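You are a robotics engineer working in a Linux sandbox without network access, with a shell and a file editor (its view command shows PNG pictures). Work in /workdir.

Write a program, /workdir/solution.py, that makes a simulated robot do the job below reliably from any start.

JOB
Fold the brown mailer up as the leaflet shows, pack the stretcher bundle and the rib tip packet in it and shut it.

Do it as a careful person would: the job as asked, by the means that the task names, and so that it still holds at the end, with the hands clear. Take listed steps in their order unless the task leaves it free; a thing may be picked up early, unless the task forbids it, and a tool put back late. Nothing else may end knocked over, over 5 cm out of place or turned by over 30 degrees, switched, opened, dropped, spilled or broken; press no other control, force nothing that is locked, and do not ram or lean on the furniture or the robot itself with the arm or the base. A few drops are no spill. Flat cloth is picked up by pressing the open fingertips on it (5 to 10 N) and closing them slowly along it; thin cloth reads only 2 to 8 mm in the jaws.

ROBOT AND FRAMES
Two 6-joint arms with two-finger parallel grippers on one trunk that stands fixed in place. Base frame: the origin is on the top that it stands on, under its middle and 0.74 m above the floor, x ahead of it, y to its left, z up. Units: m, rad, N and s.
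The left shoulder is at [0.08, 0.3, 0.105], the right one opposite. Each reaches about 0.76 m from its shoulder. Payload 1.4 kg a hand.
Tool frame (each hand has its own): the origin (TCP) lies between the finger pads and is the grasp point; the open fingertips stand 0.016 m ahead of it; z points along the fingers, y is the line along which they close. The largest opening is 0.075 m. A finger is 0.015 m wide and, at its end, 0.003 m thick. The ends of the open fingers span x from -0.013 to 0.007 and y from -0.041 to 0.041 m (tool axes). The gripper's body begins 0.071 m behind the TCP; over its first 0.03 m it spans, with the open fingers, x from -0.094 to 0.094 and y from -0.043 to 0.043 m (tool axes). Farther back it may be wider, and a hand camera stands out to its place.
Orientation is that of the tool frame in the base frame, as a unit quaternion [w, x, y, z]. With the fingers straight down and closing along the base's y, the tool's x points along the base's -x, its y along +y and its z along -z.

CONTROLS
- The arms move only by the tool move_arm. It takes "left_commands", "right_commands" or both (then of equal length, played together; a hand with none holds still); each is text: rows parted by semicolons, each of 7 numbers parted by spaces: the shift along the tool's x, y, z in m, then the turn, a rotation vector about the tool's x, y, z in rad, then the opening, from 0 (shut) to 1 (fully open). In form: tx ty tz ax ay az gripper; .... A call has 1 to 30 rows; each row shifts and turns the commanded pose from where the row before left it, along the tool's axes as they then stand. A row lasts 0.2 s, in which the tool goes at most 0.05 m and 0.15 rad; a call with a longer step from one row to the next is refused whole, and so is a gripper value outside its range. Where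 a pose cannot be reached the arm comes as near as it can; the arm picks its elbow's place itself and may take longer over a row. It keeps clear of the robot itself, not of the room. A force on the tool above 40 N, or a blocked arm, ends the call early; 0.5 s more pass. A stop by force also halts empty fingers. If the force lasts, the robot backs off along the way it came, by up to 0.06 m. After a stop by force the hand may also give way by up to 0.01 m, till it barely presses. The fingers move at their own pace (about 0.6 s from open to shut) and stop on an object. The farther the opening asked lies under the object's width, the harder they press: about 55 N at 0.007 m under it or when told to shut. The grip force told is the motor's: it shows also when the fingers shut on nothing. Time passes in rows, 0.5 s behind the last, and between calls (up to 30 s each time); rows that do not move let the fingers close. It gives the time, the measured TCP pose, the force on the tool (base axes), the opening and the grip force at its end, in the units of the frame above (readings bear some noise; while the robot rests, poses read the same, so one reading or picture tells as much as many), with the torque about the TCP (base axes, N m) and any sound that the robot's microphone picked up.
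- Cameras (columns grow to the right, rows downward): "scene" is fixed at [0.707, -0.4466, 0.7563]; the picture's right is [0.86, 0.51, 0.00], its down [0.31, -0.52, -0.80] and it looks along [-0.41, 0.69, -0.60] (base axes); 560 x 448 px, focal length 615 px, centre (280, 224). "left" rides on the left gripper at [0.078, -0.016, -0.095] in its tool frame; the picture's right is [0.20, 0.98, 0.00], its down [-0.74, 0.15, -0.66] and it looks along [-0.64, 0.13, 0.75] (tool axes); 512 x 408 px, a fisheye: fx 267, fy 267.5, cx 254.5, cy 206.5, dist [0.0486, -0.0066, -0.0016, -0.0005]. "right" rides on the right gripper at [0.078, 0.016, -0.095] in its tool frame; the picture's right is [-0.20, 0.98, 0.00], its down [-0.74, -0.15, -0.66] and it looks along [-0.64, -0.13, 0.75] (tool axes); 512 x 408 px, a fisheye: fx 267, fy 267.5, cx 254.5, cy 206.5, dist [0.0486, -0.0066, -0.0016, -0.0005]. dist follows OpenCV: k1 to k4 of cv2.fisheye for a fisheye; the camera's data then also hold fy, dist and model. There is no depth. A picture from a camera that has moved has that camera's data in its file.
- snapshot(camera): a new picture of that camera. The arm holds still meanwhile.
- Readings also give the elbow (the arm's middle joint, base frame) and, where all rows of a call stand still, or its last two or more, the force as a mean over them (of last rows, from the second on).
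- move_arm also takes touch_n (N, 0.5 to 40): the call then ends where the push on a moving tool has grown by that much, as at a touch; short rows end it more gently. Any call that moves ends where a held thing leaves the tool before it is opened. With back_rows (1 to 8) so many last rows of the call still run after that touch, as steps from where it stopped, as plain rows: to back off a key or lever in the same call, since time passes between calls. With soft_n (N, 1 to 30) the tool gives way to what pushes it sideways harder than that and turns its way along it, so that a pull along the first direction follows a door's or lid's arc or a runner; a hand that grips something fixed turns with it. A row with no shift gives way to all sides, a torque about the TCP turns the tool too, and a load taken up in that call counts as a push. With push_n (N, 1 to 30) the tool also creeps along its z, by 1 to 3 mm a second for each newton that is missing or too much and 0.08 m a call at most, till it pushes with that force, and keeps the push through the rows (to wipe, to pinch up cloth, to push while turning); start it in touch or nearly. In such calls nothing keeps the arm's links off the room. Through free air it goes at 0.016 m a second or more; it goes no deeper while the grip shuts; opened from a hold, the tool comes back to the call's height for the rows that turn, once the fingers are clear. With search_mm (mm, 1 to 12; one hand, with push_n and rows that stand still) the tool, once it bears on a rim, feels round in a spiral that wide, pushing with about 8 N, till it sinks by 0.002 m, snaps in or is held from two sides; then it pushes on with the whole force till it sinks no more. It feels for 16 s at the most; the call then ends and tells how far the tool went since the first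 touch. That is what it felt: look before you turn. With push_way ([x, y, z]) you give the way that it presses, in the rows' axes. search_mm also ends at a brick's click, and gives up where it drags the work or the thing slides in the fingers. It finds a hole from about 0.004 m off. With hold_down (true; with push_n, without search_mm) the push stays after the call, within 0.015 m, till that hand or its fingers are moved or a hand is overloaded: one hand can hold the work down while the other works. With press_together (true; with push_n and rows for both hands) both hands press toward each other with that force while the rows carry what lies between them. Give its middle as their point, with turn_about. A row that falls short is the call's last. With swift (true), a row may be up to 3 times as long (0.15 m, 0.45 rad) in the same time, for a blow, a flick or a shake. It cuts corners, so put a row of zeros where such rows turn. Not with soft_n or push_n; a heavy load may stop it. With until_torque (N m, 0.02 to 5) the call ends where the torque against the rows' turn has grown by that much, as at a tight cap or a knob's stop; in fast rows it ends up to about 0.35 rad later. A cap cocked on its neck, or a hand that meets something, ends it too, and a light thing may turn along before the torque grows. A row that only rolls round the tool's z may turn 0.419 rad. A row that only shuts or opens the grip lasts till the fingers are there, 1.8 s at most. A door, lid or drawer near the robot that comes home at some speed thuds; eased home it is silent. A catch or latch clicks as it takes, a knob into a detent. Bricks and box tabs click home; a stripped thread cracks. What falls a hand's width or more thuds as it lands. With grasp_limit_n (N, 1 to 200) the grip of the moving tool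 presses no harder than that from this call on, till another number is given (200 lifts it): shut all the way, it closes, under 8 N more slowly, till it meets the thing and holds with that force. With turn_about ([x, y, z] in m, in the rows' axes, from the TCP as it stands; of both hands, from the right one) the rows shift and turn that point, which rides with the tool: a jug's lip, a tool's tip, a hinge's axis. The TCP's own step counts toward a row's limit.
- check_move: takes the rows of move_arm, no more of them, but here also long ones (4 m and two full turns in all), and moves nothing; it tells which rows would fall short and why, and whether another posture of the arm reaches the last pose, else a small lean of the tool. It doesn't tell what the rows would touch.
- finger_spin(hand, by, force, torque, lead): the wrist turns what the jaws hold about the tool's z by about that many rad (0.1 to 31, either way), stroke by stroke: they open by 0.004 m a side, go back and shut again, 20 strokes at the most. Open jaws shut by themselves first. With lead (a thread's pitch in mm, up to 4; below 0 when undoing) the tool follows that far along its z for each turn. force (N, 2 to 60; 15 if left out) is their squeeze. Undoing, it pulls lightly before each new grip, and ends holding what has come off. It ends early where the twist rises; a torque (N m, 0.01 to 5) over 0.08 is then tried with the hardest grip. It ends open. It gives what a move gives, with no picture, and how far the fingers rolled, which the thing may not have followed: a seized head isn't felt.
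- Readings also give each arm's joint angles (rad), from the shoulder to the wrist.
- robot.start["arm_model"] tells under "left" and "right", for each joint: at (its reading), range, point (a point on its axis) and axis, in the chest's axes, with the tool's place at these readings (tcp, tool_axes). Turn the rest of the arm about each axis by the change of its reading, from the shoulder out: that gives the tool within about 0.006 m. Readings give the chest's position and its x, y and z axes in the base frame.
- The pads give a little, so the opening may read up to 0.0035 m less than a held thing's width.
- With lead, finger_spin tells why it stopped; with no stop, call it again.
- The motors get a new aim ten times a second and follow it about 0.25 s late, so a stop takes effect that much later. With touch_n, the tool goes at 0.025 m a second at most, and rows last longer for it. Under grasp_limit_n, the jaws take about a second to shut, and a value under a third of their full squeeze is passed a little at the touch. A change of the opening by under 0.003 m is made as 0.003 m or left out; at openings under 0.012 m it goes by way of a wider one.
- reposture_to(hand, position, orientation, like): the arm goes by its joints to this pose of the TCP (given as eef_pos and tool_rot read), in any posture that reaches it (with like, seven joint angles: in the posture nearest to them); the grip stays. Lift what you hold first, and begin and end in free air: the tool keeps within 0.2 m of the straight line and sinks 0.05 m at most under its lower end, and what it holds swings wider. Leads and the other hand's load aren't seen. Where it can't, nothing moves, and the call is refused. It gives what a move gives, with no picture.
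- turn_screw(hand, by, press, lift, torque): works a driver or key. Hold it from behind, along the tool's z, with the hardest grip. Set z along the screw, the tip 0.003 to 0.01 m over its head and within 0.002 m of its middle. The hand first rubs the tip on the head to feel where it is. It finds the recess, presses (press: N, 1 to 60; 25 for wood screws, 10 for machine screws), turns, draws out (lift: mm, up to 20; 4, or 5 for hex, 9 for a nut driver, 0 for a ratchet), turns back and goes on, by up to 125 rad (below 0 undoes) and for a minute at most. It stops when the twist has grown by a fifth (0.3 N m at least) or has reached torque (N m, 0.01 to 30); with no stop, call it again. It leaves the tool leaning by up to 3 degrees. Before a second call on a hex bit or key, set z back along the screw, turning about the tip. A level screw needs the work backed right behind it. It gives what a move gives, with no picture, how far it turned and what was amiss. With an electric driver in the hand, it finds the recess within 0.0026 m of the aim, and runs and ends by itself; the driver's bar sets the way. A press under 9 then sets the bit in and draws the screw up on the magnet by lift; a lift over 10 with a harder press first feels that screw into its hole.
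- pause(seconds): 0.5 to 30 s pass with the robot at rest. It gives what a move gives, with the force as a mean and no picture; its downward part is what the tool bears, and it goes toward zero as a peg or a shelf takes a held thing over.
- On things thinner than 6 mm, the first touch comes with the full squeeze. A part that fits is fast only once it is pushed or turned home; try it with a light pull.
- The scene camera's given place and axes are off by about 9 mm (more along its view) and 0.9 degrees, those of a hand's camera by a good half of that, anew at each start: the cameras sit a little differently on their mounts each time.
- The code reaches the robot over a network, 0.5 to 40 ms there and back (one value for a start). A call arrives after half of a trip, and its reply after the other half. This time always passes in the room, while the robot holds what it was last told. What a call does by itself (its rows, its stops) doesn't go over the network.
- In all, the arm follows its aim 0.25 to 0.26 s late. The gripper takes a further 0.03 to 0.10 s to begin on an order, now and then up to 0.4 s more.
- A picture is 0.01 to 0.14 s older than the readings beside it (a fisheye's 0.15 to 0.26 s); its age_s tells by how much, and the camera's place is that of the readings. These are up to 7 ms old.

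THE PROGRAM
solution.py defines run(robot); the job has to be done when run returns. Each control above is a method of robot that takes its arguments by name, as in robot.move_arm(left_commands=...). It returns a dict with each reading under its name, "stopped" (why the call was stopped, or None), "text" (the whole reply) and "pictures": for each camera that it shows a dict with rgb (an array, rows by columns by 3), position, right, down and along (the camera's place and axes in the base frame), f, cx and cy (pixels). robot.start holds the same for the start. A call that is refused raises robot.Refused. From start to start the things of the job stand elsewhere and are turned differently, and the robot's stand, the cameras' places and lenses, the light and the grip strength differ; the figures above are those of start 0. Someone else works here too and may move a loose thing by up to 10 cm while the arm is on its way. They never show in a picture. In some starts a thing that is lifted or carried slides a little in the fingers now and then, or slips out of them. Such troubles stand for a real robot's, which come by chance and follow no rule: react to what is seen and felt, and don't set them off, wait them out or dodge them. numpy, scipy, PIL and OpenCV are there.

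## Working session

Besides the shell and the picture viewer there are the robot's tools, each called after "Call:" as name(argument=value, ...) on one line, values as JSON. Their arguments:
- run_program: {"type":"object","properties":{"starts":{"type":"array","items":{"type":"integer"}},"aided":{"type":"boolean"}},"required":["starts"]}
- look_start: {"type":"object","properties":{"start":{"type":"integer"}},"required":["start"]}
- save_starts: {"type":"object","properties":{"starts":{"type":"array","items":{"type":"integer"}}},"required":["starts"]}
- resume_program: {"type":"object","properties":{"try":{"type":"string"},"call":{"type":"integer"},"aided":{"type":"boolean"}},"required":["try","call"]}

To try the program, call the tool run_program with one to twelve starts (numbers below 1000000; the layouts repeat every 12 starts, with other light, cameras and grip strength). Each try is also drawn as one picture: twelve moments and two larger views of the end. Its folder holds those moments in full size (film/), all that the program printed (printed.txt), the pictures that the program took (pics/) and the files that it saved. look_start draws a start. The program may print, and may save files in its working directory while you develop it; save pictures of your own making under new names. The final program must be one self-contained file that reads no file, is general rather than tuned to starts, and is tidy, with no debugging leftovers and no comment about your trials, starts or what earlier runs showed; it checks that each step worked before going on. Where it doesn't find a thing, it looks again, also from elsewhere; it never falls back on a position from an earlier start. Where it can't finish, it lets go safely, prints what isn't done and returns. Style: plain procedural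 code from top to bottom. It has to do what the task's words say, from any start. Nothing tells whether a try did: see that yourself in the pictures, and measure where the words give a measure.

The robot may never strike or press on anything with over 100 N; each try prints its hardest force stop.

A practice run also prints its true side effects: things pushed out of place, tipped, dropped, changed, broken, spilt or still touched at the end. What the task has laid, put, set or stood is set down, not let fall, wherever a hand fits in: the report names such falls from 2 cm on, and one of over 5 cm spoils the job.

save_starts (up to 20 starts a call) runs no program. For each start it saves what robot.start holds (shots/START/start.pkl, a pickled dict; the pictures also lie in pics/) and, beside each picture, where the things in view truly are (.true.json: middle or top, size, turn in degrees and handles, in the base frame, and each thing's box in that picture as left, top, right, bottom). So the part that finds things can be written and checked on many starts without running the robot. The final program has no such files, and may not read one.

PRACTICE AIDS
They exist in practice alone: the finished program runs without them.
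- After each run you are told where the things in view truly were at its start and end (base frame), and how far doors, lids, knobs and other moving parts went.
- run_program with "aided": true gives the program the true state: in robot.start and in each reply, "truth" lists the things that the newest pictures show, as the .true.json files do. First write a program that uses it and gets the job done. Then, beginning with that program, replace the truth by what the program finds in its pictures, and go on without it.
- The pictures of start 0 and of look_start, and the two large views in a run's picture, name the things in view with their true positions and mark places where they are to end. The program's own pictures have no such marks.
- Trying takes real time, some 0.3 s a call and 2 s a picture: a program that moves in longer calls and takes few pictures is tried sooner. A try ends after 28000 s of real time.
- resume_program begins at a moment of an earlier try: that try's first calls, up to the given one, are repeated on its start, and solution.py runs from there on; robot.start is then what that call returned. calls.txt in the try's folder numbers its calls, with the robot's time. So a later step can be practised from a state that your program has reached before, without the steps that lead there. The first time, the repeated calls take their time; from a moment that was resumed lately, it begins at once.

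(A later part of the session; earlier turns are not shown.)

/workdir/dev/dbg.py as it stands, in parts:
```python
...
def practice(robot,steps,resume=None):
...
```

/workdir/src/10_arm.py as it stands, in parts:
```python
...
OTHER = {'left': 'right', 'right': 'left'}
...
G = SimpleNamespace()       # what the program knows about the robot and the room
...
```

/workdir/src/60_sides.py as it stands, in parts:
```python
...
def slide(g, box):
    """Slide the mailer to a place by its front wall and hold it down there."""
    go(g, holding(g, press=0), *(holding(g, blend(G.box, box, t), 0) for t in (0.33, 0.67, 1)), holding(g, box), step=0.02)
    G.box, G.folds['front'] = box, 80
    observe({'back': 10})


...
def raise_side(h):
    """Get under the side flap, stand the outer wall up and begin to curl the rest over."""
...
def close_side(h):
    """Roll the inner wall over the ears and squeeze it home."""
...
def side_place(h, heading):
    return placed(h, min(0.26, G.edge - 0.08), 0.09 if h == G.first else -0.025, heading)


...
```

```bash
cd /workdir && cat src/50_walls.py src/60_sides.py dev/dbg.py dev/x1.py dev/mk
```

```text
# ---------------------------------------------------------------- the front and back walls

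def spring(angle):
    """The moment (N m) that bends a long crease to this angle for the first time."""
    return 0.004 * angle + 0.04 * (angle > 0)


def resting(angle):
    """The angle that a crease springs back to."""
    return max(0.0, 0.6 * (angle - 8))


def blend(a, b, t):
    """A pose of the mailer on the way from one to another."""
    return between(Aim(*a), Aim(*b), float(np.clip(t, 0, 1)))[:2]


PRESS_POINTS = np.array([(x, s * y, 3) for s in (-1, 1) for x, y in
                         ((0, 200), (0, 133), (0, 75), (-35, 85), (85, 75), (-85, 75), (-85, 30), (82, 120), (-82, 120),
                          (-170, 65), (-178, 113))]) / 1000


def pressing(point, R, box):
    return Aim(box[0] + box[1] @ point - R @ TIP, R, 0.0)


def drag_holds(target):
    """For each hand a place to press on the blank and a turn of the tool that leave room all the way to a target."""
    boxes = [blend(G.box, target, t) for t in (0, 0.5, 1)]
    turns = [downward(heading, lean, toward) for heading in range(0, 360, 45)
             for lean, toward in ((0, 0), (20, 0), (20, 70), (20, -70), (15, 140), (15, -140))]
    holds = {h: [] for h in SIDE}
    for point in PRESS_POINTS:
        if max((c + B @ point)[0] for c, B in boxes) < G.edge - 0.025:
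            for h in SIDE:
                found = []
                for R in turns:
                    aims = [pressing(point, R, box) for box in boxes]
                    spare = room(h, shifted(aims[0], 0.04 * Z))
                    if spare > 0.03:
                        found.append((min(spare, *(room(h, aim) for aim in aims + [shifted(aims[2], 0.04 * Z)])), point, R, aims))
                holds[h] += [f for f in sorted(found, key=lambda f: -f[0])[:6] if f[0] > 0.03]
    best = (0, None)
    for left in holds['left']:
        for right in holds['right']:
            span = np.linalg.norm(left[1] - right[1])
            worth = min(left[0], right[0], 0.07) + min(span, 0.3) / 5
            if span > 0.18 and worth > best[0] and all(apart(a, b) > 0.035 for a, b in zip(left[3], right[3])):
                best = worth, {'left': left[1:3], 'right': right[1:3]}
    return best[1]


def drag(holds, target, push=7.0):
    """Press on the flat blank with both hands and slide it to a target."""
    for h in SIDE:
        swing(h, shifted(pressing(*holds[h], G.box), 0.04 * Z))
    move(0.01, **{h: [pressing(*holds[h], G.box)._replace(force=-push * Z)] for h in SIDE})
    st('pressed', *SIDE)
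    rub = {h: 0.6 * push * unit(pressing(*holds[h], target).p - G.aim[h].p) for h in SIDE}
    for t in (0.3, 0.6, 0.85, 1, 1):
        aims = {h: pressing(*holds[h], blend(G.box, target, t)) for h in SIDE}
        move(0.012, **{h: [aims[h]._replace(force=rub[h] - push * Z)] for h in SIDE})
        st('drag', *SIDE)
        for h in SIDE:
            rub[h] = np.clip(rub[h] + 150 * (aims[h].p - tool(h)[0]) * [1, 1, 0], -10, 10)
    move(0.01, **{h: [aims[h]._replace(force=-push * Z / 2), shifted(aims[h], 0.04 * Z)] for h in SIDE})
    for h in SIDE:
        swing(h, parked(h))


def drag_to_edge():
    """Slide the blank until a corner of its front wall stands out over the table's edge."""
    goal = placed(G.first, G.edge - 0.04, 0.14, np.interp(G.edge, (0.3, 0.43), (-43, -52)))
    for attempt in range(7):
        shift, turn = gap_between(G.box, goal)
        print('drag', round(shift, 3), round(turn, 1))
        if shift < 0.012 and turn < 3.5:
            return
        for target in (blend(G.box, goal, share) for share in (1, 0.6, 0.3)):
            holds = drag_holds(target)
            if holds:
                drag(holds, target)
                break
        G.box = find_blank(look('scene'))
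    raise Failed('the blank could not be brought to the edge of the table')


def on_front(h, angle, y, lean, grip=None, depth=44, press=0.0, moment=0.0, box=None):
    """The aim that pinches the front wall, standing at `angle`, `depth` mm from its crease."""
    up, inward = V(cosd(angle), 0, sind(angle)), V(-sind(angle), 0, cosd(angle))
    R = frame(sind(lean) * Y - cosd(lean) * up, inward)
    torque = np.cross(-depth / 1000 * up, -press * Z) - moment * Y
    return on_box(h, V(54, y, 1.5) + depth * up, R, grip, -press * Z, torque, box=box)


def fold_front():
    h = G.first
    pinch = on_front(h, 0, 60, 38, 0.45)
    pinch = pinch._replace(R=pinch.R @ Rz(rad(-4) * SIDE[h]))
    swing(h, shifted(backed(pinch, 0.05), 0.1 * Z))
    go(h, backed(pinch, 0.05), pinch, step=0.02)
    st('at edge', h)
    set_grip(h, 0)
    st('pinched', h)
    home = placed(h, min(0.28, G.edge - 0.04), 0.14, 0)
    for part in (range(5, 45, 5), range(45, 100, 5), range(100, 151, 5)):
        go(h, *(on_front(h, a, 60, 38, press=2 + spring(a) / 0.1, moment=spring(a), box=blend(G.box, home, (a - 40) / 70))
                for a in part), step=0.02)
        st('fold', h)
    G.box = home
    go(h, *(on_front(h, a, 60, 38, press=(a - 80) / 10, moment=(a - 85) / 100) for a in range(145, 84, -10)), step=0.02)
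    leave(h)
    G.folds['front'] = 80
    observe({'front': 15})


def on_back_ear(h, angle, grip=None, press=0.0, moment=0.0, box=None):
    """The aim that pinches the hand's own back ear, and the wing beside it, with the back wall at `angle`."""
    up, outward = V(-cosd(angle), 0, sind(angle)), V(-sind(angle), 0, -cosd(angle))
    bent = turned(-rad(np.interp(angle, (115, 150), (0, 14))) * up)
    R = bent @ frame(sind(57) * Y - cosd(57) * up, outward)
    torque = np.cross(0.035 * Y - 0.046 * up, -press * Z) + moment * Y
    return on_box(h, V(-54, -97, 1.5) + 46 * up - 23 * bent @ Y, R, grip, -press * Z, torque, box=box)


def take_front(h, y, lean):
    """Pinch the standing front wall as a handle."""
    pinch = on_front(h, G.folds['front'], y, lean, 0.5)
    swing(h, backed(pinch, 0.07))
    go(h, pinch, step=0.02)
    set_grip(h, 0)
    st('front taken', h)


def leave(h, distance=0.06):
    """Let go, draw back and park."""
    set_grip(h, 0.45)
    go(h, backed(G.aim[h], distance))
    swing(h, parked(h))


def rolled(h, box, angle, pivot):
    """The mailer with a hand's own side lifted, turned about a line `pivot` mm beyond its middle."""
    point, R = for_hand(h, pivot / 1000 * Y, Rx(-rad(angle)))
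    return box[0] + box[1] @ (point - R @ point), box[1] @ R


def work_place():
    return placed(G.first, min(0.29, G.edge - 0.025), 0.125, 8)


def tilt_blank():
    """Tip the blank by its front wall, so that the other hand can get at the back ear."""
    h, g = G.first, OTHER[G.first]
    take_front(g, 0, 25)
    way = [rolled(h, blend(G.box, placed(h, 0.315, 0.135, 12), t), 25 * t, 141) for t in np.linspace(0.2, 1, 5)]
    go(g, *(on_front(g, G.folds['front'], 0, 25, box=box) for box in way), step=0.015)
    st('raised', g)
    G.box = way[-1]
    observe({'front': 10, 'back': 4, g + ' outer': 15}, ANYWHERE)


def fold_back():
    h, g = G.first, OTHER[G.first]
    pinch = on_back_ear(h, G.folds['back'], 0.5)
    swing(h, backed(pinch, 0.06))
    look(h)
    go(h, pinch, step=0.015)
    st('at ear', h)
    set_grip(h, 0)
    st('pinched', h)
    home = work_place()
    way = [(t, blend(G.box, home, t)) for t in np.linspace(0.2, 1, 5)]
    move(0.015, **{h: [on_back_ear(h, 55 * t, None, 2 * t, spring(55 * t), box) for t, box in way],
                   g: [on_front(g, 80, 0, 25, press=3 * t ** 3, box=box) for t, box in way]})
    st('down', h, g)
    G.box = home
    go(h, on_back_ear(h, 55, None, 6, spring(55)))
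    leave(g)
    st('alone', h)
    for part in (range(60, 105, 5), range(105, 156, 5)):
        go(h, *(on_back_ear(h, a, None, 3 + spring(a) / 0.1, spring(a)) for a in part), step=0.02)
        st('fold', h)
        look('scene')
    go(h, *(on_back_ear(h, a, press=(a - 80) / 10, moment=(a - 85) / 100) for a in range(145, 84, -10)), step=0.02)
    leave(h)
    G.folds['back'] = 80
    observe({'back': 15, 'lid': 10})
# ---------------------------------------------------------------- the side walls

def pointing(heading, elevation, blade):
    """Tool axes with the fingers pointing down at `elevation` toward a heading, their broad side toward `blade`."""
    z = V(cosd(elevation) * cosd(heading), cosd(elevation) * sind(heading), -sind(elevation))
    return frame(z, np.cross(blade, z))


def ear_way(h, wall):
    """The aims with which the shut fingertips push an ear round its crease, well past square."""
    s = 1 if wall == 'front' else -1
    hinge = V(s * (54 + 18 / np.tan(rad(G.folds[wall]))), -97.3, 18)
    aims = []
    for angle, radius in ((-45, 42), (0, 31), (30, 29), (60, 28), (90, 28), (115, 29), (140, 33), (160, 38)):
        out, ahead = V(-s * sind(angle), -cosd(angle), 0), V(-s * cosd(angle), sind(angle), 0)
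        R = pointing(100, 58, Y - 0.5 * X) if s > 0 else pointing(np.interp(angle, (0, 140), (85, 104)), 54, -Y - 0.05 * X)
        push = np.interp(angle, (0, 30, 160), (0, 2, 4 if s > 0 else 2.5)) * ahead
        aims.append(on_box(h, hinge + radius * out - 4 * ahead, R, 0.0, push, tip=TIP))
    return aims


def holding(g, box=None, press=8.0, angle=80):
    """The aim of the hand that holds the front wall upright."""
    return on_front(g, angle, -50, 35, press=press, box=box)


def slide(g, box):
    """Slide the mailer to a place by its front wall and hold it down there."""
    go(g, holding(g, press=0), *(holding(g, blend(G.box, box, t), 0) for t in (0.33, 0.67, 1)), holding(g, box), step=0.02)
    G.box, G.folds['front'] = box, 80
    observe({'back': 10})


def fold_ear(h, wall):
    way = ear_way(h, wall)
    swing(h, backed(way[0], 0.08))
    go(h, way[0], step=0.02)
    st('at ear', h)
    go(h, *way[1:5], step=0.01)
    st('ear', h)
    go(h, *way[5:], step=0.01)
    st('ear', h)
    go(h, way[5], way[4]._replace(force=ZERO), backed(way[4]._replace(force=ZERO), 0.08), step=0.015)
    G.folds[h + ' ' + wall + ' ear'] = 85
    observe({h + ' ' + wall + ' ear': 15, 'back': 10})


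# The inner fingertip's way round a side flap: its x, y and z and the opening (mm), the fingers' elevation and
# their tilt toward the front wall (degrees), and the push along y and z (N).
SCOOP = ((6, -245, 22, 0, 30, 0, 0, 0), (6, -197, 18, 0, 30, 0, 0, 0), (6, -180, 68, 0, 30, 0, 1, 1),
         (6, -160, 85, 20, 32, 0, 1, 1), (6, -145, 93, 42, 35, 0, 1, 0.5), (6, -128, 98, 62, 39, 0, 1.2, 0.5),
         (6, -100, 100, 62, 46, 0, 1.5, 0), (6, -76, 95, 62, 48, 0, 1.5, -1), (6, -64, 87, 56, 50, 0, 0.5, -1.5),
         (6, -62, 75, 50, 62, 0, 0.5, -2))
ROLL = ((8, -180, 88, 62, 68, 18, 0, 0), (8, -145, 90, 62, 64, 18, 0.5, 0), (8, -112, 100, 62, 56, 18, 1.2, 0),
        (8, -76, 95, 62, 52, 18, 1.5, -1), (8, -64, 86, 55, 52, 18, 0.5, -1.5), (8, -62, 73, 48, 65, 18, 0.5, -2),
        (8, -63, 58, 42, 80, 16, 0.5, -3), (6, -67, 46, 37, 90, 12, 0, -3), (5, -74, 42, 29, 90, 11, 0, -3),
        (4, -82, 40, 21, 90, 10, 0, -3), (4, -96, 40, 0, 90, 10, 0, -3))


def roll_aim(h, x, y, z, opening, elevation, tilt, *push):
    R = Ry(rad(tilt)) @ pointing(np.interp(elevation, (40, 60), (85, 90)), elevation, X)
    return on_box(h, (x, y, z), R, opening / 75, V(0, *push), tip=TIP + opening / 2000 * Y)


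def raise_side(h):
    """Get under the side flap, stand the outer wall up and begin to curl the rest over."""
    g = OTHER[h]
    way = [roll_aim(h, *point) for point in SCOOP]
    swing(h, shifted(way[0], 0.05 * Z))
    go(g, holding(g, press=0), holding(g, rolled(h, G.box, 17, 141 if h == G.first else 101), 0.5), step=0.015)
    st('rolled', g)
    go(h, *way[:2], step=0.015)
    go(g, holding(g), step=0.015)
    st('level', h, g)
    go(h, *way[2:6], step=0.015)
    move(0.012, **{h: way[6:8], g: [holding(g, angle=84), holding(g, angle=88)]})
    st('up', h)
    go(h, *way[8:], step=0.012)
    st('curl', h)
    away = roll_aim(h, 6, -200, 100, 62, 50, 0, 0, 0)
    go(h, *way[8:5:-1], away, step=0.015)
    swing(h, parked(h))
    G.folds.update({h + ' outer': 46, h + ' top': 32, h + ' inner': 4})
    observe({h + ' outer': 15, h + ' top': 15})


def close_side(h):
    """Roll the inner wall over the ears and squeeze it home."""
    way = [roll_aim(h, *point) for point in ROLL]
    swing(h, backed(way[0], 0.03))
    go(h, *way[:4], step=0.015)
    st('up', h)
    for aim in way[4:]:
        go(h, aim, step=0.01)
        st('roll', h)
    set_grip(h, 0)
    st('squeezed', h)
    set_grip(h, 0.5)
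    st('opened', h)


def on_far_ear(h, angle, grip=None, press=0.0):
    """The aim that pinches the hand's own back ear from above, with the back wall at `angle`."""
    up, inward = V(-cosd(angle), 0, sind(angle)), V(sind(angle), 0, cosd(angle))
    R = frame(sind(39) * Y - cosd(39) * up, inward)
    return on_box(h, V(-54, -126, 1.5) + 44 * up, R, grip, -press * Z, np.cross(0.035 * Y - 0.042 * up, -press * Z))


def square_back():
    """Hold the back wall upright, so that its ear lets the first side wall click home."""
    g = OTHER[G.first]
    box = placed(g, min(0.28, G.edge - 0.04), -0.035, 27)
    go(g, *(holding(g, blend(G.box, box, t), 0, 88) for t in (0, 0.25, 0.5, 0.75, 1)), step=0.02)
    G.box, G.folds['front'] = box, 81
    leave(g)
    observe({'back': 15, 'lid': 5})
    pinch = on_far_ear(g, G.folds['back'], 0.5)
    swing(g, backed(pinch, 0.06))
    go(g, pinch, step=0.015)
    st('at ear', g)
    set_grip(g, 0)
    go(g, *(on_far_ear(g, a, press=6) for a in np.linspace(G.folds['back'], 87, 4)), step=0.015)
    st('square', g)
    G.folds['back'] = 85
    observe({'back': 5})


def side_place(h, heading):
    return placed(h, min(0.26, G.edge - 0.08), 0.09 if h == G.first else -0.025, heading)


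def hold_first():
    g = OTHER[G.first]
    take_front(g, -50, 35)
    slide(g, side_place(G.first, 10))
# ---- practice wrapper (never in the final program)
import pickle, traceback
D=SimpleNamespace(n=0,truth={},log=[],shots=[])
SHORT={'front':'fw','back':'bw','lid':'l','tuck':'lt','front ear':'fe','back ear':'be','outer':'ow','top':'wt','inner':'iw','wing':'lw'}
LONG={'front':'front wall','back':'back wall','lid':'lid','tuck':'tuck flap','front ear':'front ear','back ear':'back ear','outer':'outer wall','top':'wall top','inner':'inner wall','wing':'lid wing'}
def tname(k):
    s,_,r=k.partition(' ')
    return 'brown mailer '+(OTHER[s]+' '+LONG[r] if s in SIDE else LONG.get(k,''))
def sname(k):
    s,_,r=k.partition(' '); return s[0].upper()+SHORT[r] if s in SIDE else SHORT[k]
def note(r):
    for t in r.get('truth') or []: D.truth[t['name']]=dict(t,n=D.n)
def strip(r): return {k:v for k,v in r.items() if k not in('pictures',)}
class Spy:
    def __init__(s,r): s.r=r; s.start=r.start; s.Refused=r.Refused; note(r.start)
    def __getattr__(s,name):
        def f(**k):
            D.n+=1; r=getattr(s.r,name)(**k); note(r)
            if name=='snapshot':
                c=k['camera']; D.shots.append(dict(n=D.n,name=c,camera=r['pictures'][c],truth=dict(D.truth),state=state(),tag=getattr(D,'tag','')))
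            else:
                D.log.append(dict(n=D.n,name=name,r=strip(r),command=dict(getattr(G,'command',{})),truth=dict(D.truth)))
                for kk,v in r.items():
                    if v and ('reach' in kk or kk=='stopped' or 'sound' in kk or 'heard' in kk): print('  !',D.n,kk,str(v)[:160])
            return r
        return f
def state(): return pickle.loads(pickle.dumps({k:(strip(v) if k=='reply' else {h:tuple(a) for h,a in v.items()} if k=='aim' else v) for k,v in G.__dict__.items() if k!='robot'}))
def true_box():
    m=D.truth['brown mailer']; R=Rz(rad(m['yaw']-90)); A=[];B=[]
    for k in ('front','back','lid','tuck','left outer','right outer','left top','right top','left inner','right inner'):
        t=D.truth.get(tname(k))
        if t and t.get('n')==m.get('n'): A.append(t['axis']); B.append(PANELS[k].axis)
    if m['tilt']>0 and len(A)>1 and np.linalg.matrix_rank(np.array(B))>1: R=Rotation.align_vectors(A,B)[0].as_matrix()
    p=V(*m['centre'])-R@V(0,0,0.0015)+getattr(G,'dbg_shift',0)
    if m['centre'][2]<0.0025: p[2]=0
    return p,R
def true_folds(): return {k:D.truth[tname(k)]['now'] for k in PANELS if k!='bottom' and tname(k) in D.truth}
def use_truth(): G.box=true_box(); G.folds=true_folds()
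def st(tag='',*hands):
    s='%d %s'%(D.n,tag)
    if D.truth:
        c,B=true_box(); s+=' box %d,%d,%d th %.0f'%(*(1000*c).round(),heading_of(B))+(' pitch %.0f roll %.0f'%(-deg(B[2,0]),deg(B[2,1])) if B[2,2]<0.9998 else '')+' |'
        s+=' '.join('%s=%.0f%s'%(sname(k),a,'?'*(D.truth[tname(k)].get('n',0)<D.n)) for k,a in true_folds().items() if abs(a)>1.5)
    for h in hands:
        p,R=tool(h); c,B=true_box() if D.truth else G.box; a=G.aim[h]
        s+=' | %s tip %s err %s %.0fdeg w%.1f'%(h[0],(B.T@(p+R@TIP-c)*1000).round().astype(int),(B.T@(p-a.p)*1000).round().astype(int),deg(np.linalg.norm(turn_of(R@a.R.T))),1000*width(h))
    print(s)
def info():
    chk(); G.dbg_shift=(G.box[0]-true_box()[0])*[1,1,0]; print('edge',round(G.edge,3),G.first,[deg(G.offset[h]).round(1).tolist() for h in SIDE])
def chk():
    c,B=true_box(); print('   est err mm',((G.box[0]-c)*1000).round(1),'deg',deg(turn_of(G.box[1]@B.T)).round(1))
def practice(robot,steps,resume=None):
    robot=Spy(robot)
    try:
        if resume:
            s=pickle.load(open('/workdir/runs/%s.pkl'%resume,'rb')); D.n=s.pop('n'); D.truth={**s.pop('truth'),**D.truth}; G.__dict__.update(s); G.robot=robot
            G.aim={h:Aim(*a) for h,a in G.aim.items()}
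        else: wake(robot)
        for step in steps:
            D.tag=getattr(step,'__name__',''); step()
            pickle.dump(dict(state(),n=D.n,truth=D.truth),open('s%d.pkl'%D.n,'wb')); st('== '+D.tag+' done')
    except Exception: print(traceback.format_exc()[-700:]); st('FAILED','left','right')
    finally: pickle.dump(dict(log=D.log,shots=D.shots),open('log.pkl','wb'))

_observe=observe
def observe(*a,**k):
    """vision, checked against the truth and then replaced by it"""
    try:
        _observe(*a,**k); c,B=true_box(); F=true_folds()
        print('   see: err',((G.box[0]-c)*1000).round().astype(int),deg(turn_of(G.box[1]@B.T)).round().astype(int),' '.join('%s%+.0f'%(sname(n),G.folds.get(n,0)-v) for n,v in F.items() if abs(G.folds.get(n,0)-v)>3))
    except Failed as e: print('   see failed',e)
    if getattr(D,'cheat',True): use_truth()
def be():
    h=G.first
    slide(OTHER[G.first],side_place(G.first,28)); fold_ear(G.first,'back')
def pushup():
    h=G.first
    def behind(a,gap,y=-90): return on_box(h,V(-54,y,1.5)+25*V(-cosd(a),0,sind(a))-gap*X,pointing(84,49,-Y-0.05*X),0.0,tip=TIP)
    a=G.folds['back']
    swing(h,backed(behind(a,14,-125),0.06)); go(h,behind(a,14,-125),behind(a,12),step=0.015); st('behind',h)
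    go(h,behind(80,2),behind(97,-4),step=0.008); st('pushed',h)
    go(h,behind(70,14),step=0.005); st('eased',h)
    go(h,behind(70,16,-125),backed(behind(70,16,-125),0.08),step=0.015); observe({'back':15})
def side(): slide(OTHER[G.first],side_place(G.first,14)); roll_side(G.first)
def after():
    h,g=G.first,OTHER[G.first]
    set_grip(h,0.5); st('opened',h)
def run(robot): practice(robot,[pushup,side,after],'026_start5/s155')
#!/bin/bash
# practice build: src + dbg + experiment file
cd /workdir; cat src/[1-8]*.py dev/dbg.py "$@" > solution.py; python3 -m py_compile solution.py
```

```bash
cd /workdir && cat src/30_see.py src/40_start.py; cat dev/N.py; cat dev/geo2.py
```

```text
# ---------------------------------------------------------------- seeing

def project(view, points):
    """Pixel places of points in the base frame."""
    cam = view.camera
    x, y, z = np.moveaxis((points - view.p) @ view.R, -1, 0)
    if 'dist' not in cam:
        z = np.maximum(z, 1e-3)
        return np.stack([cam['cx'] + cam['f'] * x / z, cam['cy'] + cam['f'] * y / z], -1)
    r = np.hypot(x, y) + 1e-12
    angle = np.arctan2(r, z)
    bent = angle * np.polyval([*cam['dist'][::-1], 1], np.minimum(angle, 1.45) ** 2) + 10 * (angle > 1.45)
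    return np.stack([cam['cx'] + cam['f'] * bent * x / r, cam['cy'] + cam['fy'] * bent * y / r], -1)


def sample(image, pixels):
    pixels = pixels.astype(np.float32)
    return cv2.remap(image, pixels[..., 0], pixels[..., 1], cv2.INTER_LINEAR, borderValue=0)


def view_of(camera, pose=None):
    """A picture with its camera's place; without a pose, the one that the robot tells."""
    p, R = pose or (np.array(camera['position']), np.column_stack([camera['right'], camera['down'], camera['along']]))
    return SimpleNamespace(camera=camera, p=p, R=R, rgb=cv2.GaussianBlur(camera['rgb'].astype(np.float32), (0, 0), 0.7))


def look(name):
    camera = G.robot.snapshot(camera=name)['pictures'][name]
    if name == 'scene':
        return view_of(camera, G.scene)
    (p, R), (shift, turn) = tool(name), G.mount[name]
    return view_of(camera, (p + R @ shift, R @ turn))


def redness(rgb):
    """Above zero for card, below for the green table."""
    return (rgb[..., 0] - rgb[..., 1]) / (rgb.sum(-1) + 30)


def from_above(view, height=0.0, cell=0.0025):
    """The picture redrawn as a map of a level plane, and each of its cells' places."""
    x, y = np.meshgrid(np.arange(-0.2, 0.65, cell), np.arange(-0.8, 0.85, cell), indexing='ij')
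    points = np.stack([x, y, np.full_like(x, height)], -1)
    return sample(view.rgb, project(view, points)), points


FINGER_RIM = np.array([(7, 15, -33), (7, 6.6, -14), (7, 3.7, 1), (7, 2.4, 9), (6, 1.9, 14.5), (5, 1.2, 15.9),
                       (4, 0.3, 15.6), (-4, 0, 15.3), (-9.5, 0, 11), (-13, 0, 6.8), (-21, 0, -3), (-30, 0, -15.5)]) / 1000


def find_mount(h, camera):
    """Where a hand's camera sits in its tool frame, from the outline of the open fingers."""
    view = view_of(camera)
    p, R = read_pose(h)
    p0, R0 = view.p, view.R = R.T @ (view.p - p), R.T @ view.R
    light = view.rgb.max(2) + 15
    points, ahead, sides = [], [], []
    for s in (-1, 1):
        rim = FINGER_RIM * [1, s, 1] + [0, s * width(h) / 2, 0]
        for a, b in zip(rim[:-1], rim[1:]):
            n = int(np.clip(np.linalg.norm(b - a) / 0.003, 2, 5))
            points += [a + (b - a) * (i + 0.5) / n for i in range(n)]
            ahead += [1e-4 * unit(b - a)] * n
            sides += [[s]] * n
    points = np.array(points)
    out = unit(project(view, points + ahead) - project(view, points))[:, ::-1] * [-1, 1] * sides
    grid = np.arange(-0.012, 0.0121, 0.001)
    shifts = np.stack(np.meshgrid(grid, grid, 1.5 * grid[::3]), -1).reshape(-1, 3) @ R0.T
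    pixels = project(view, points - shifts[:, None])
    contrast = np.log((sample(light, pixels + 2 * out) + 1) / (sample(light, pixels - 2 * out) + 1))
    change = np.r_[shifts[np.clip(contrast, -0.1, 0.35).mean(1).argmax()], ZERO]

    def seen(change):
        view.p, view.R = p0 + change[:3], turned(change[3:]) @ R0
        return project(view, points)

    for span in (4, 3, 2, 2):
        pixels, steps = seen(change), np.arange(-span - 1, span + 1.01, 0.25)
        profile = sample(light, pixels[:, None] + steps[:, None] * out[:, None])
        rise = profile[:, 8:] - profile[:, :-8]
        edge, clear = pixels + steps[4:-4][rise.argmax(1), None] * out, rise.max(1) > 8
        change = least_squares(lambda c: np.r_[softened(((seen(c) - edge) * out).sum(1)[clear], 0.7),
                                               c[:3] / 0.005, c[3:] / 0.003], change, x_scale=0.001).x
    seen(change)
    return view.p, view.R


def softened(errors, scale):
    """Errors whose squares grow only slowly beyond `scale`."""
    return np.sign(errors) * scale * np.sqrt(np.log1p((errors / scale) ** 2))


def find_table_edge(view):
    rgb, points = from_above(view)
    green = (redness(rgb) < -0.04) & (rgb[..., 1] > rgb[..., 2])
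    rows = np.nonzero(green.sum(1) > 15)[0]
    if not len(rows):
        raise Failed('the table is not in view')
    return points[rows.max(), 0, 0]


def search_blank(view, headings=range(0, 360, 3), near=None):
    """The flat blank's pose, to a few mm, and how well it fits (1 at best)."""
    cell = 0.005
    rgb, points = from_above(view, cell=cell)
    red = redness(rgb)
    score = cv2.copyMakeBorder((red > 0.03).astype(np.float32) - (red < -0.03), 64, 64, 64, 64, cv2.BORDER_CONSTANT)
    best = (-2, None)
    for heading in headings:
        shape = np.zeros((129, 129), np.uint8)
        for panel in PANELS.values():
            corners = (panel.outline @ Rz(rad(heading))[:2, :2].T / cell + 64)[:, ::-1]
            cv2.fillPoly(shape, [np.round(corners * 16).astype(np.int32)], 1, shift=4)
        pattern = 2.0 * shape - cv2.dilate(shape, np.ones((11, 11), np.uint8))
        fits = cv2.matchTemplate(score, pattern.astype(np.float32), cv2.TM_CCORR) / np.abs(pattern).sum()
        if near is not None:
            fits[np.linalg.norm(points - near, axis=-1) > 0.08] = -1
        if fits.max() > best[0]:
            best = fits.max(), (points[np.unravel_index(fits.argmax(), fits.shape)], Rz(rad(heading)))
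    return best[1], best[0]


def rim_in_room(poses, index):
    p, R = (np.array(column)[RIM_PANEL[index]] for column in zip(*poses.values()))
    return np.einsum('nij,nj->ni', R, RIM_POINT[index]) + p, np.einsum('nij,nj->ni', R, RIM_OUT[index]), R[:, :, 2]


def trace_outline(view, poses, span):
    """Where the mailer's outline against the table shows, within `span` pixels of where it is expected.

    Gives the rim points' numbers, their steps to the card's corner, the pixels found and the ways outward."""
    points, out, normal = rim_in_room(poses, slice(None))
    away = unit(np.cross(np.cross(normal, out), points - view.p))
    away *= np.sign((away * out).sum(1))[:, None]
    corner = np.sign((away * normal).sum(1))[:, None] * normal * CARD / 2
    points = points + corner
    free = np.ones(len(points), bool)
    for gap in (0.001, 0.005):
        free &= first_hit(poses, view.p, unit(points + gap * away - view.p))[0] < 0
    index = np.nonzero(free)[0]
    points, away = points[index], away[index]
    pixels = project(view, points)
    along = unit(project(view, points + 0.001 * np.cross(away, unit(points - view.p))) - pixels)
    across = along[:, ::-1] * [-1, 1]
    across *= np.sign(((project(view, points + 0.001 * away) - pixels) * across).sum(1))[:, None]
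    steps = np.arange(-span - 3, span + 3.01, 0.5)
    profile = sample(view.rgb, pixels[:, None] + steps[:, None] * across[:, None])
    red, light = redness(profile), np.log(profile[..., 0] + 10)
    drop = (light[:, 4:-8] - light[:, 8:-4]) * ((red[:, :-12] > 0.03) & (red[:, 12:] < -0.03))
    peak = drop.argmax(1)
    good = (drop.max(1) > 0.15) & (peak > 0) & (peak < drop.shape[1] - 1)
    a, b, c = (drop[good, peak[good] + k] for k in (-1, 0, 1))
    offset = steps[6:-6][peak[good]] + 0.5 * np.clip(0.5 * (a - c) / (a - 2 * b + c - 1e-9), -0.5, 0.5)
    return index[good], corner[index[good]], pixels[good] + offset[:, None] * across[good], across[good]


def hangs_on(name, hinge):
    return name is not None and (name == hinge or hangs_on(PANELS[name].parent, hinge))


ON_TABLE = V(0.03, 0.03, 0.001, 0.004, 0.004, 0.2)      # how far a pose may be off: m and rad
ANYWHERE = V(0.02, 0.02, 0.02, 0.08, 0.08, 0.08)


def fit_mailer(views, box, folds, doubt=ON_TABLE, loose={}, spans=(16, 10, 6, 4, 3)):
    """Refine the mailer's pose, and the folds named in `loose` (with their doubt in degrees), on its outline."""
    prior = np.diag(9 / np.r_[doubt, rad(list(loose.values()))] ** 2)
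    swings = np.array([[hangs_on(name, hinge) for hinge in loose] for name in PANELS], float)
    change = np.zeros(len(prior))

    def state():
        return ((box[0] + change[:3], turned(change[3:6]) @ box[1]),
                {**folds, **{name: folds.get(name, 0) + deg(a) for name, a in zip(loose, change[6:])}})

    for span in spans:
        traces = [trace_outline(view, panel_poses(*state()), span) for view in views]
        for _ in range(3):
            poses, slopes, errors = panel_poses(*state()), [], []
            for view, (index, corner, edge, across) in zip(views, traces):
                points = rim_in_room(poses, index)[0] + corner
                pixels = project(view, points)
                slope = np.column_stack([((project(view, points + 1e-5 * e) - pixels) * across).sum(1) / 1e-5
                                         for e in np.eye(3)])
                columns = [slope, np.cross(points - poses['bottom'][0], slope)]
                for k, name in enumerate(loose):
                    p, R = poses[name]
                    motion = np.cross(R @ PANELS[name].axis, points - p - R @ PANELS[name].point)
                    columns.append(((slope * motion).sum(1) * swings[RIM_PANEL[index], k])[:, None])
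                slopes.append(np.hstack(columns))
                errors.append(((pixels - edge) * across).sum(1))
            slopes, errors = np.vstack(slopes), np.concatenate(errors)
            weighed = slopes.T / (1 + (errors / max(0.7, span / 4)) ** 2)
            change -= np.linalg.solve(weighed @ slopes + prior, weighed @ errors + prior @ change)
    box, folds = state()
    return SimpleNamespace(box=box, folds=folds, support=int((np.abs(errors) < 1.2).sum()), traced=len(errors),
                           spread=np.linalg.inv(weighed @ slopes + prior))


def observe(loose={}, doubt=ON_TABLE, cameras=('scene',)):
    """Bring the mailer's pose and folds up to date."""
    found = fit_mailer([look(name) for name in cameras], G.box, G.folds, doubt, loose)
    if found.support < 50:
        raise Failed('the mailer is not where it should be')
    G.box, G.folds = found.box, found.folds


def find_blank(view, doubt=ON_TABLE):
    box, quality = search_blank(view)
    found = fit_mailer([view], box, {}, doubt, spans=(8, 6, 4, 3, 2))
    if quality < 0.35 or found.support < 60:
        raise Failed('the flat mailer is not in view')
    return found.box


# ---------------------------------------------------------------- getting ready

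def heading_of(R):
    return deg(np.arctan2(R[1, 0], R[0, 0]))


def gap_between(a, b):
    """How far apart two poses of the mailer are: m and degrees."""
    return np.linalg.norm(a[0] - b[0]), deg(np.linalg.norm(turn_of(a[1].T @ b[1])))


def wake(robot):
    G.robot, G.reply, G.scene, G.folds = robot, robot.start, None, {}
    G.offset = {h: np.zeros(6) for h in SIDE}
    G.grip = {h: 1.0 for h in SIDE}
    G.command = {h: read_pose(h) for h in SIDE}
    G.aim = {h: Aim(*read_pose(h)) for h in SIDE}
    G.mount = {h: find_mount(h, robot.start['pictures'][h]) for h in SIDE}
    for h in SIDE:
        anchor(h, parked(h))


def in_sight(h, aim, points):
    """Which points a hand's camera would show from an aim, clear of its own gripper."""
    shift, turn = G.mount[h]
    view = SimpleNamespace(camera=G.robot.start['pictures'][h], p=aim.p + aim.R @ shift, R=aim.R @ turn)
    u, v = project(view, points).T
    return (np.abs(u - 256) < 235) & (v > 15) & (v < 300) & ((v < 200) | (np.abs(u - 256) < 70) | (np.abs(u - 256) > 160))


def survey_aims(h, box, count=6):
    """Poses from which a hand's camera sees much of the blank's outline, in postures as unlike as can be."""
    points, out, _ = rim_in_room(panel_poses(box, {}), slice(None))
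    beside = points + 0.005 * out
    outline = points[(first_hit(panel_poses(box, {}), box[0] + Z, unit(beside - box[0] - Z))[0] < 0)
                     & (beside[:, 0] < G.edge - 0.02)]
    random, found = np.random.default_rng(0), []
    for _ in range(2500):
        p = V(random.uniform(0.19, 0.38), box[0][1] + random.uniform(-0.2, 0.2), random.uniform(0.08, 0.14))
        aim = Aim(p, downward(random.uniform(0, 360), random.uniform(0, 35), random.uniform(0, 360)))
        q = ik(h, aim.p, aim.R)[0]
        joints, axes, _, _ = links(h, q)
        if joints[4, 0] > 0.17 and abs(q[0]) < 1.15 and room(h, aim) > 0.035:
            effect = np.hstack([np.cross(axes, p - joints) / 0.0015, axes / 0.007])
            found.append((in_sight(h, aim, outline).sum(), aim, effect @ effect.T))
    found = sorted(found, key=lambda f: -f[0])[:max(count, len(found) // 4)]
    known, aims = np.eye(6), []
    while found and len(aims) < count:
        _, aim, gain = found.pop(int(np.argmax([np.linalg.slogdet(known + f[2])[1] - sum(
            1 / (0.1 + np.linalg.norm(turn_of(f[1].R.T @ a.R))) for a in aims) for f in found])))
        known = known + gain
        aims.append(aim)
    return aims


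def sighting(h, found):
    """A hand's joint readings, the mailer's pose in its tool frame, and the weights for that pose's errors."""
    (p, R), (c, B) = tool(h), found.box
    lever = np.eye(6)
    lever[:3, 3:] = np.cross(np.eye(3), c - p).T
    spread = 16 * found.spread[:6, :6] + lever @ np.diag([0.0015] * 3 + [0.008] * 3) ** 2 @ lever.T
    return h, read_joints(h), R.T @ (c - p), R.T @ B, np.linalg.inv(np.linalg.cholesky(spread))


def survey(box):
    """Look at the blank with both hands."""
    sightings = []
    for h in SIDE:
        for aim in survey_aims(h, box):
            swing(h, aim)
            G.reply = G.robot.pause(seconds=0.5)
            view = look(h)
            guess = search_blank(view, heading_of(box[1]) + np.arange(-9, 10, 3), box[0])[0]
            found = fit_mailer([view], guess, {}, ANYWHERE, spans=(30, 24, 16, 10, 6, 4, 3, 3))
            if found.support > max(60, 0.7 * found.traced):
                sightings.append(sighting(h, found))
        swing(h, parked(h))
    return sightings


def agree(sightings, box, doubt=0.02):
    """The blank's pose and the joints' offsets with which all sightings agree best."""
    def unpacked(x):
        return (box[0] + V(x[0], x[1], 0), Rz(x[2]) @ box[1]), {'left': x[3:9], 'right': x[9:15]}

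    def errors(x):
        (c, B), offset = unpacked(x)
        found = [x[:3] / doubt, x[3:] / 0.03]
        for h, q, point, axes, weights in sightings:
            p, R = fk(h, q + offset[h])
            found.append(softened(weights @ np.r_[p + R @ point - c, turn_of(R @ axes @ B.T)], 3))
        return np.concatenate(found)

    return unpacked(least_squares(errors, np.zeros(15), x_scale=0.01).x)


def calibrate():
    """Find the joints' offsets, the blank's pose and the scene camera's."""
    for _ in range(4):
        G.scene = None
        view = look('scene')
        before, G.edge = find_blank(view, ANYWHERE), find_table_edge(view)
        level = before[0] * [1, 1, 0], Rz(rad(heading_of(before[1])))
        sightings = survey(level)
        view = look('scene')
        after = find_blank(view, ANYWHERE)
        shift, turn = gap_between(before, after)
        if shift < 0.004 and turn < 1 and all(sum(s[0] == h for s in sightings) >= 3 for h in SIDE):
            break
    else:
        raise Failed('the hands could not see the blank lying still')
    G.box, G.offset = agree(sightings, level)
    G.aim = {h: Aim(*fk(h, ik(h, *G.command[h])[0] + G.offset[h])) for h in SIDE}
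    turn = G.box[1] @ after[1].T
    G.scene = view.p, view.R = G.box[0] + turn @ (view.p - after[0]), turn @ view.R
    G.edge = find_table_edge(view)
    G.first = 'right' if G.box[0][1] > 0 else 'left'


import glob,json,pickle
for _f in sorted(glob.glob('/workdir/src/[1-8]*.py'))+['/workdir/dev/dbg.py']: exec(compile(open(_f).read(),_f,'exec'))
def load(run): return pickle.load(open('/workdir/runs/%s/log.pkl'%run,'rb'))
def restore(s):
    G.__dict__.update(s['state']); G.aim={h:Aim(*a) for h,a in G.aim.items()}; D.truth=s['truth']; n=s['name']
    if n=='scene': return view_of(s['camera'],G.scene)
    (p,R),(sh,t)=tool(n),G.mount[n]; return view_of(s['camera'],(p+R@sh,R@t))
def overlay(view,box,folds,scale=1,col=(255,0,255),im=None):
    if im is None: im=cv2.resize(view.camera['rgb'],None,fx=scale,fy=scale,interpolation=cv2.INTER_CUBIC)
    for k,(p,R) in panel_poses(box,folds).items():
        o=PANELS[k].outline; pts=np.vstack([np.linspace(a,b,12) for a,b in zip(o,np.roll(o,-1,0))])
        uv=(project(view,np.column_stack([pts,np.full(len(pts),CARD/2)])@R.T+p)+0.5)*scale-0.5
        for a,b in zip(uv[:-1],uv[1:]):
            if max(np.abs(a).max(),np.abs(b).max())<700*scale: cv2.line(im,tuple((a*16).astype(int)),tuple((b*16).astype(int)),col,1,cv2.LINE_AA,4)
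    return im
def sheet(ims,cols,path='/workdir/pics/m.png',size=None):
    H,W=size or ims[0].shape[:2]; ims=[cv2.resize(i,(W,H),interpolation=cv2.INTER_AREA) for i in ims]
    ims=ims+[ims[0]*0+255]*(-len(ims)%cols); cv2.imwrite(path,np.vstack([np.hstack(ims[i:i+cols]) for i in range(0,len(ims),cols)])[...,::-1])
from N import *
import mujoco
from scipy.spatial import ConvexHull
Rot=Rotation
def frames(h,q):
    s=SIDE[h]; P,A,p,R=links(h,q); R1=Rz(-s*q[0]); R2=R1@Ry(q[1]); R3=R2@Ry(q[2]); R4=R3@Ry(q[3])
    return [(P[1],R2),(P[2],R3),(P[3],R4),(P[4],R4),(p,R)]
def box_pts(x,y,z): return np.array([(a,b,c) for a in x for b in y for c in z],float)
def cyl_pts(ax,c,r,l0,l1,n=10):
    a=np.arange(n)*2*np.pi/n; e=np.eye(3); u,v=e[(ax+1)%3],e[(ax+2)%3]
    return np.vstack([np.array(c)+l*e[ax]+r*(np.cos(a)[:,None]*u+np.sin(a)[:,None]*v) for l in (l0,l1)])
def finger_parts(sg,w):
    def slab(prof):
        th=lambda z:np.interp(z,[-0.071,-0.058,-0.014,0.016],[0.023,0.023,0.0066,0.002])
        return np.array([(x,sg*(w/2+t),z) for x,z in prof for t in (0,th(z))])
    return [slab([(0.007,0.0155),(-0.004,0.0155),(-0.013,0.007),(-0.029,-0.014),(0.007,-0.014)]),
            slab([(0.007,-0.014),(-0.029,-0.014),(-0.06,-0.04),(-0.06,-0.071),(0.007,-0.071),(0.007,-0.058)]),
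            slab([(-0.06,-0.04),(-0.094,-0.052),(-0.094,-0.071),(-0.06,-0.071)])]
def arm_parts(h,q,g):
    s=SIDE[h]; F=frames(h,q); out=[('base',cyl_pts(2,(0.06,0.3*s,0),0.036,0,0.07))]
    def add(n,i,P): out.append((n,P@F[i][1].T+F[i][0]))
    add('sh',0,cyl_pts(1,(0,0,0),0.036,-0.035,0.035))
    add('upper',0,box_pts((-0.028,0.028),(-0.028,0.028),(0.02,0.25)))
    add('elbow',1,cyl_pts(1,(0,0,0),0.036,-0.035,0.035))
    add('elbow',1,np.vstack([box_pts((-0.03,0.03),(-0.03,0.03),(0,)),box_pts((-0.085,-0.035),(-0.03,0.03),(0.03,0.07))]))
    add('fore',1,box_pts((-0.085,-0.035),(-0.025,0.025),(0.05,0.22)))
    add('j4',2,cyl_pts(1,(0,0,0),0.031,-0.034,0.034))
    add('l4',2,np.vstack([box_pts((-0.028,0.028),(-0.034,0.034),(0,)),box_pts((-0.05,0.0),(-0.03,0.03),(0.04,))]))
    add('j5',2,cyl_pts(0,(0,0,WRIST),0.031,-0.098,-0.035))
    add('j6',4,cyl_pts(2,(-0.044,0,0),0.031,-0.2,-0.095))
    add('plate',4,box_pts((-0.094,0.009),(-0.043,0.043),(-0.1,-0.071)))
    add('cam',4,box_pts((0.072,0.097),(-0.016*s-0.011,-0.016*s+0.011),(-0.117,-0.093)))
    add('stick',4,np.vstack([box_pts((0.075,),(-0.016*s-0.005,-0.016*s+0.005),(-0.11,-0.1)),box_pts((-0.015,),(-0.005,0.005),(-0.118,-0.108))]))
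    for sg in (1,-1):
        for i,P in enumerate(finger_parts(sg,g*0.075)): add('f%d%s'%(i,'+' if sg>0 else '-'),4,P)
    return out
Q0=V(0,0.4,1.3,1.4,np.pi/2,0)
def panel_pts(k):
    poly=PANELS[k].outline; return np.vstack([np.column_stack([poly,np.full(len(poly),z)]) for z in (0,CARD)])
class World:
    def __init__(s):
        s.parts=[(h[0].upper()+'.'+n,P) for h in SIDE for n,P in arm_parts(h,Q0,0)]+[(k,panel_pts(k)) for k in PANELS]
        s.parts+=[('trunk',cyl_pts(2,(0,0,0),0.048,0,0.075)),('pole',cyl_pts(2,(0,0,0),0.022,0.07,0.8))]
        x='<mujoco><asset>'+''.join('<mesh name="m%d" vertex="%s"/>'%(i,' '.join(map(str,(P-P.mean(0)).ravel()))) for i,(n,P) in enumerate(s.parts))+'</asset><worldbody>'
        x+=''.join('<body mocap="true"><geom type="mesh" mesh="m%d"/></body>'%i for i in range(len(s.parts)))+'</worldbody></mujoco>'
        s.m=mujoco.MjModel.from_xml_string(x); s.d=mujoco.MjData(s.m); s.names=[n for n,_ in s.parts]
        s.na=len(arm_parts('left',Q0,0)); s.cur=[P for _,P in s.parts]; s.rad=np.array([np.linalg.norm(P-P.mean(0),axis=1).max() for P in s.cur])
        s.pinv=[np.linalg.pinv(P-P.mean(0)) for P in s.cur]; s.edge=0.33
    def set(s,q,g,box,ang):
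        F=panel_poses(box,ang)
        s.cur=[P for h in SIDE for _,P in arm_parts(h,q[h],g[h])]+[panel_pts(k)@F[k][1].T+F[k][0] for k in PANELS]+[P for _,P in s.parts[-2:]]
        s.cen=np.array([P.mean(0) for P in s.cur]); Rs=np.array([(pi@(P-m)).T for pi,P,m in zip(s.pinv,s.cur,s.cen)])
        s.d.mocap_pos[:]=s.cen; s.d.mocap_quat[:]=Rot.from_matrix(Rs).as_quat()[:,[3,0,1,2]]; mujoco.mj_kinematics(s.m,s.d)
    def pairs(s,A,B,lim):
        out=[]; A=np.array(A);B=np.array(B)
        near=np.linalg.norm(s.cen[A][:,None]-s.cen[B][None],axis=2)-s.rad[A][:,None]-s.rad[B][None]<lim
        for i,j in zip(*np.nonzero(near)):
            d=mujoco.mj_geomDistance(s.m,s.d,int(A[i]),int(B[j]),lim,None)
            if d<lim: out.append((round(d*1000),s.names[A[i]],s.names[B[j]]))
        return sorted(out)
    def arm(s,h): o=0 if h=='left' else s.na; return list(range(o,o+s.na))
    def armarm(s,lim=0.06): return s.pairs(s.arm('left'),s.arm('right'),lim)
    def armself(s,h,lim=0.04): a=s.arm(h); return s.pairs(a[6:],a[:3]+[len(s.names)-2,len(s.names)-1],lim)+s.pairs(a[9:],a[3:5],lim)
    def armbox(s,h,lim=0.01): return s.pairs(s.arm(h)[1:],range(2*s.na,2*s.na+len(PANELS)),lim)
    def armtable(s,h):
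        return sorted((round(P[P[:,0]<s.edge,2].min()*1000),s.names[i]) for i in s.arm(h)[1:] for P in [s.cur[i]] if (P[:,0]<s.edge).any())
    def draw(s,az,el,c=(0.25,0,0.08),size=420,span=0.6,label=''):
        f=V(np.cos(rad(az))*np.cos(rad(el)),np.sin(rad(az))*np.cos(rad(el)),-np.sin(rad(el))); r=unit(np.cross(f,V(0,0,1))); d=np.cross(f,r); M=np.column_stack([r,d,f])
        im=np.full((size,size,3),255,np.uint8); Z=np.full((size,size),1e9); k=size/span
        tb=box_pts((-0.2,s.edge),(-0.45,0.75),(-0.02,-0.0005))
        for n,P in list(zip(s.names,s.cur))+[('table',tb)]:
            col=V(*((90,110,200) if n[:2]=='L.' else (200,100,100) if n[:2]=='R.' else (120,170,120) if n=='table' else (130,130,130) if n in('trunk','pole') else (215,170,100)))
            X=(P-c)@M*k+[size/2,size/2,0]; H=ConvexHull(X)
            for t,e in zip(H.simplices,H.equations):
                if e[2]>=-1e-3: continue
                T=X[t]; x0,y0=np.clip(np.floor(T[:,:2].min(0)).astype(int),0,size); x1,y1=np.clip(np.ceil(T[:,:2].max(0)).astype(int)+1,0,size)
                if x1<=x0 or y1<=y0: continue
                m=np.zeros((y1-y0,x1-x0),np.uint8); cv2.fillConvexPoly(m,((T[:,:2]-[x0,y0])*16).astype(np.int32),1,8,4)
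                yy,xx=np.mgrid[y0:y1,x0:x1]; z=np.clip(-(e[0]*xx+e[1]*yy+e[3])/e[2],T[:,2].min(),T[:,2].max()); w=(m>0)&(z<Z[y0:y1,x0:x1])
                Z[y0:y1,x0:x1][w]=z[w]; im[y0:y1,x0:x1][w]=np.clip(col*(0.65+0.45*np.dot(e[:3],unit(V(-0.4,-0.5,-0.75)))),0,255)
        im[np.abs(cv2.Laplacian(np.minimum(Z,1e4),-1))>4]//=2
        cv2.putText(im,label,(4,14),0,0.45,(0,0,0),1); return im
    def pose(s,aims,box,folds,grips=None):
        A={h:aims.get(h,parked(h)) for h in SIDE}
        s.set({h:ik(h,A[h].p,A[h].R)[0] for h in SIDE},{h:(A[h].grip or 0) for h in SIDE},box,folds); return s
    def report(s,h,skip=(),lim=0.012):
        seen={}
        for d,a,b in s.armbox(h,lim):
            if b not in skip: seen.setdefault(b,'%s/%s %d'%(a[2:],sname(b) if b!='bottom' else 'base',d))
        t=s.armtable(h)[0]
        return ' '.join(seen.values())+(' table %s %d'%(t[1][2:],t[0]) if t[0]<12 else '')
def jm(h,a):
    q,m=ik(h,a.p,a.R); d=np.minimum(q-JOINT_LOW,JOINT_HIGH-q); return 'J%d:%d/r%d'%(d.argmin()+1,deg(m),1000*room(h,a))
```

```bash
cd /workdir && cat > dev/x1.py <<'E'
def side():
    slide(OTHER[G.first],side_place(G.first,14)); raise_side(G.first)
def close(): close_side(G.first)
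def run(robot): practice(robot,[side,square_back,close],'026_start5/s155')
E
dev/mk dev/x1.py
```

```text
(no output)
```

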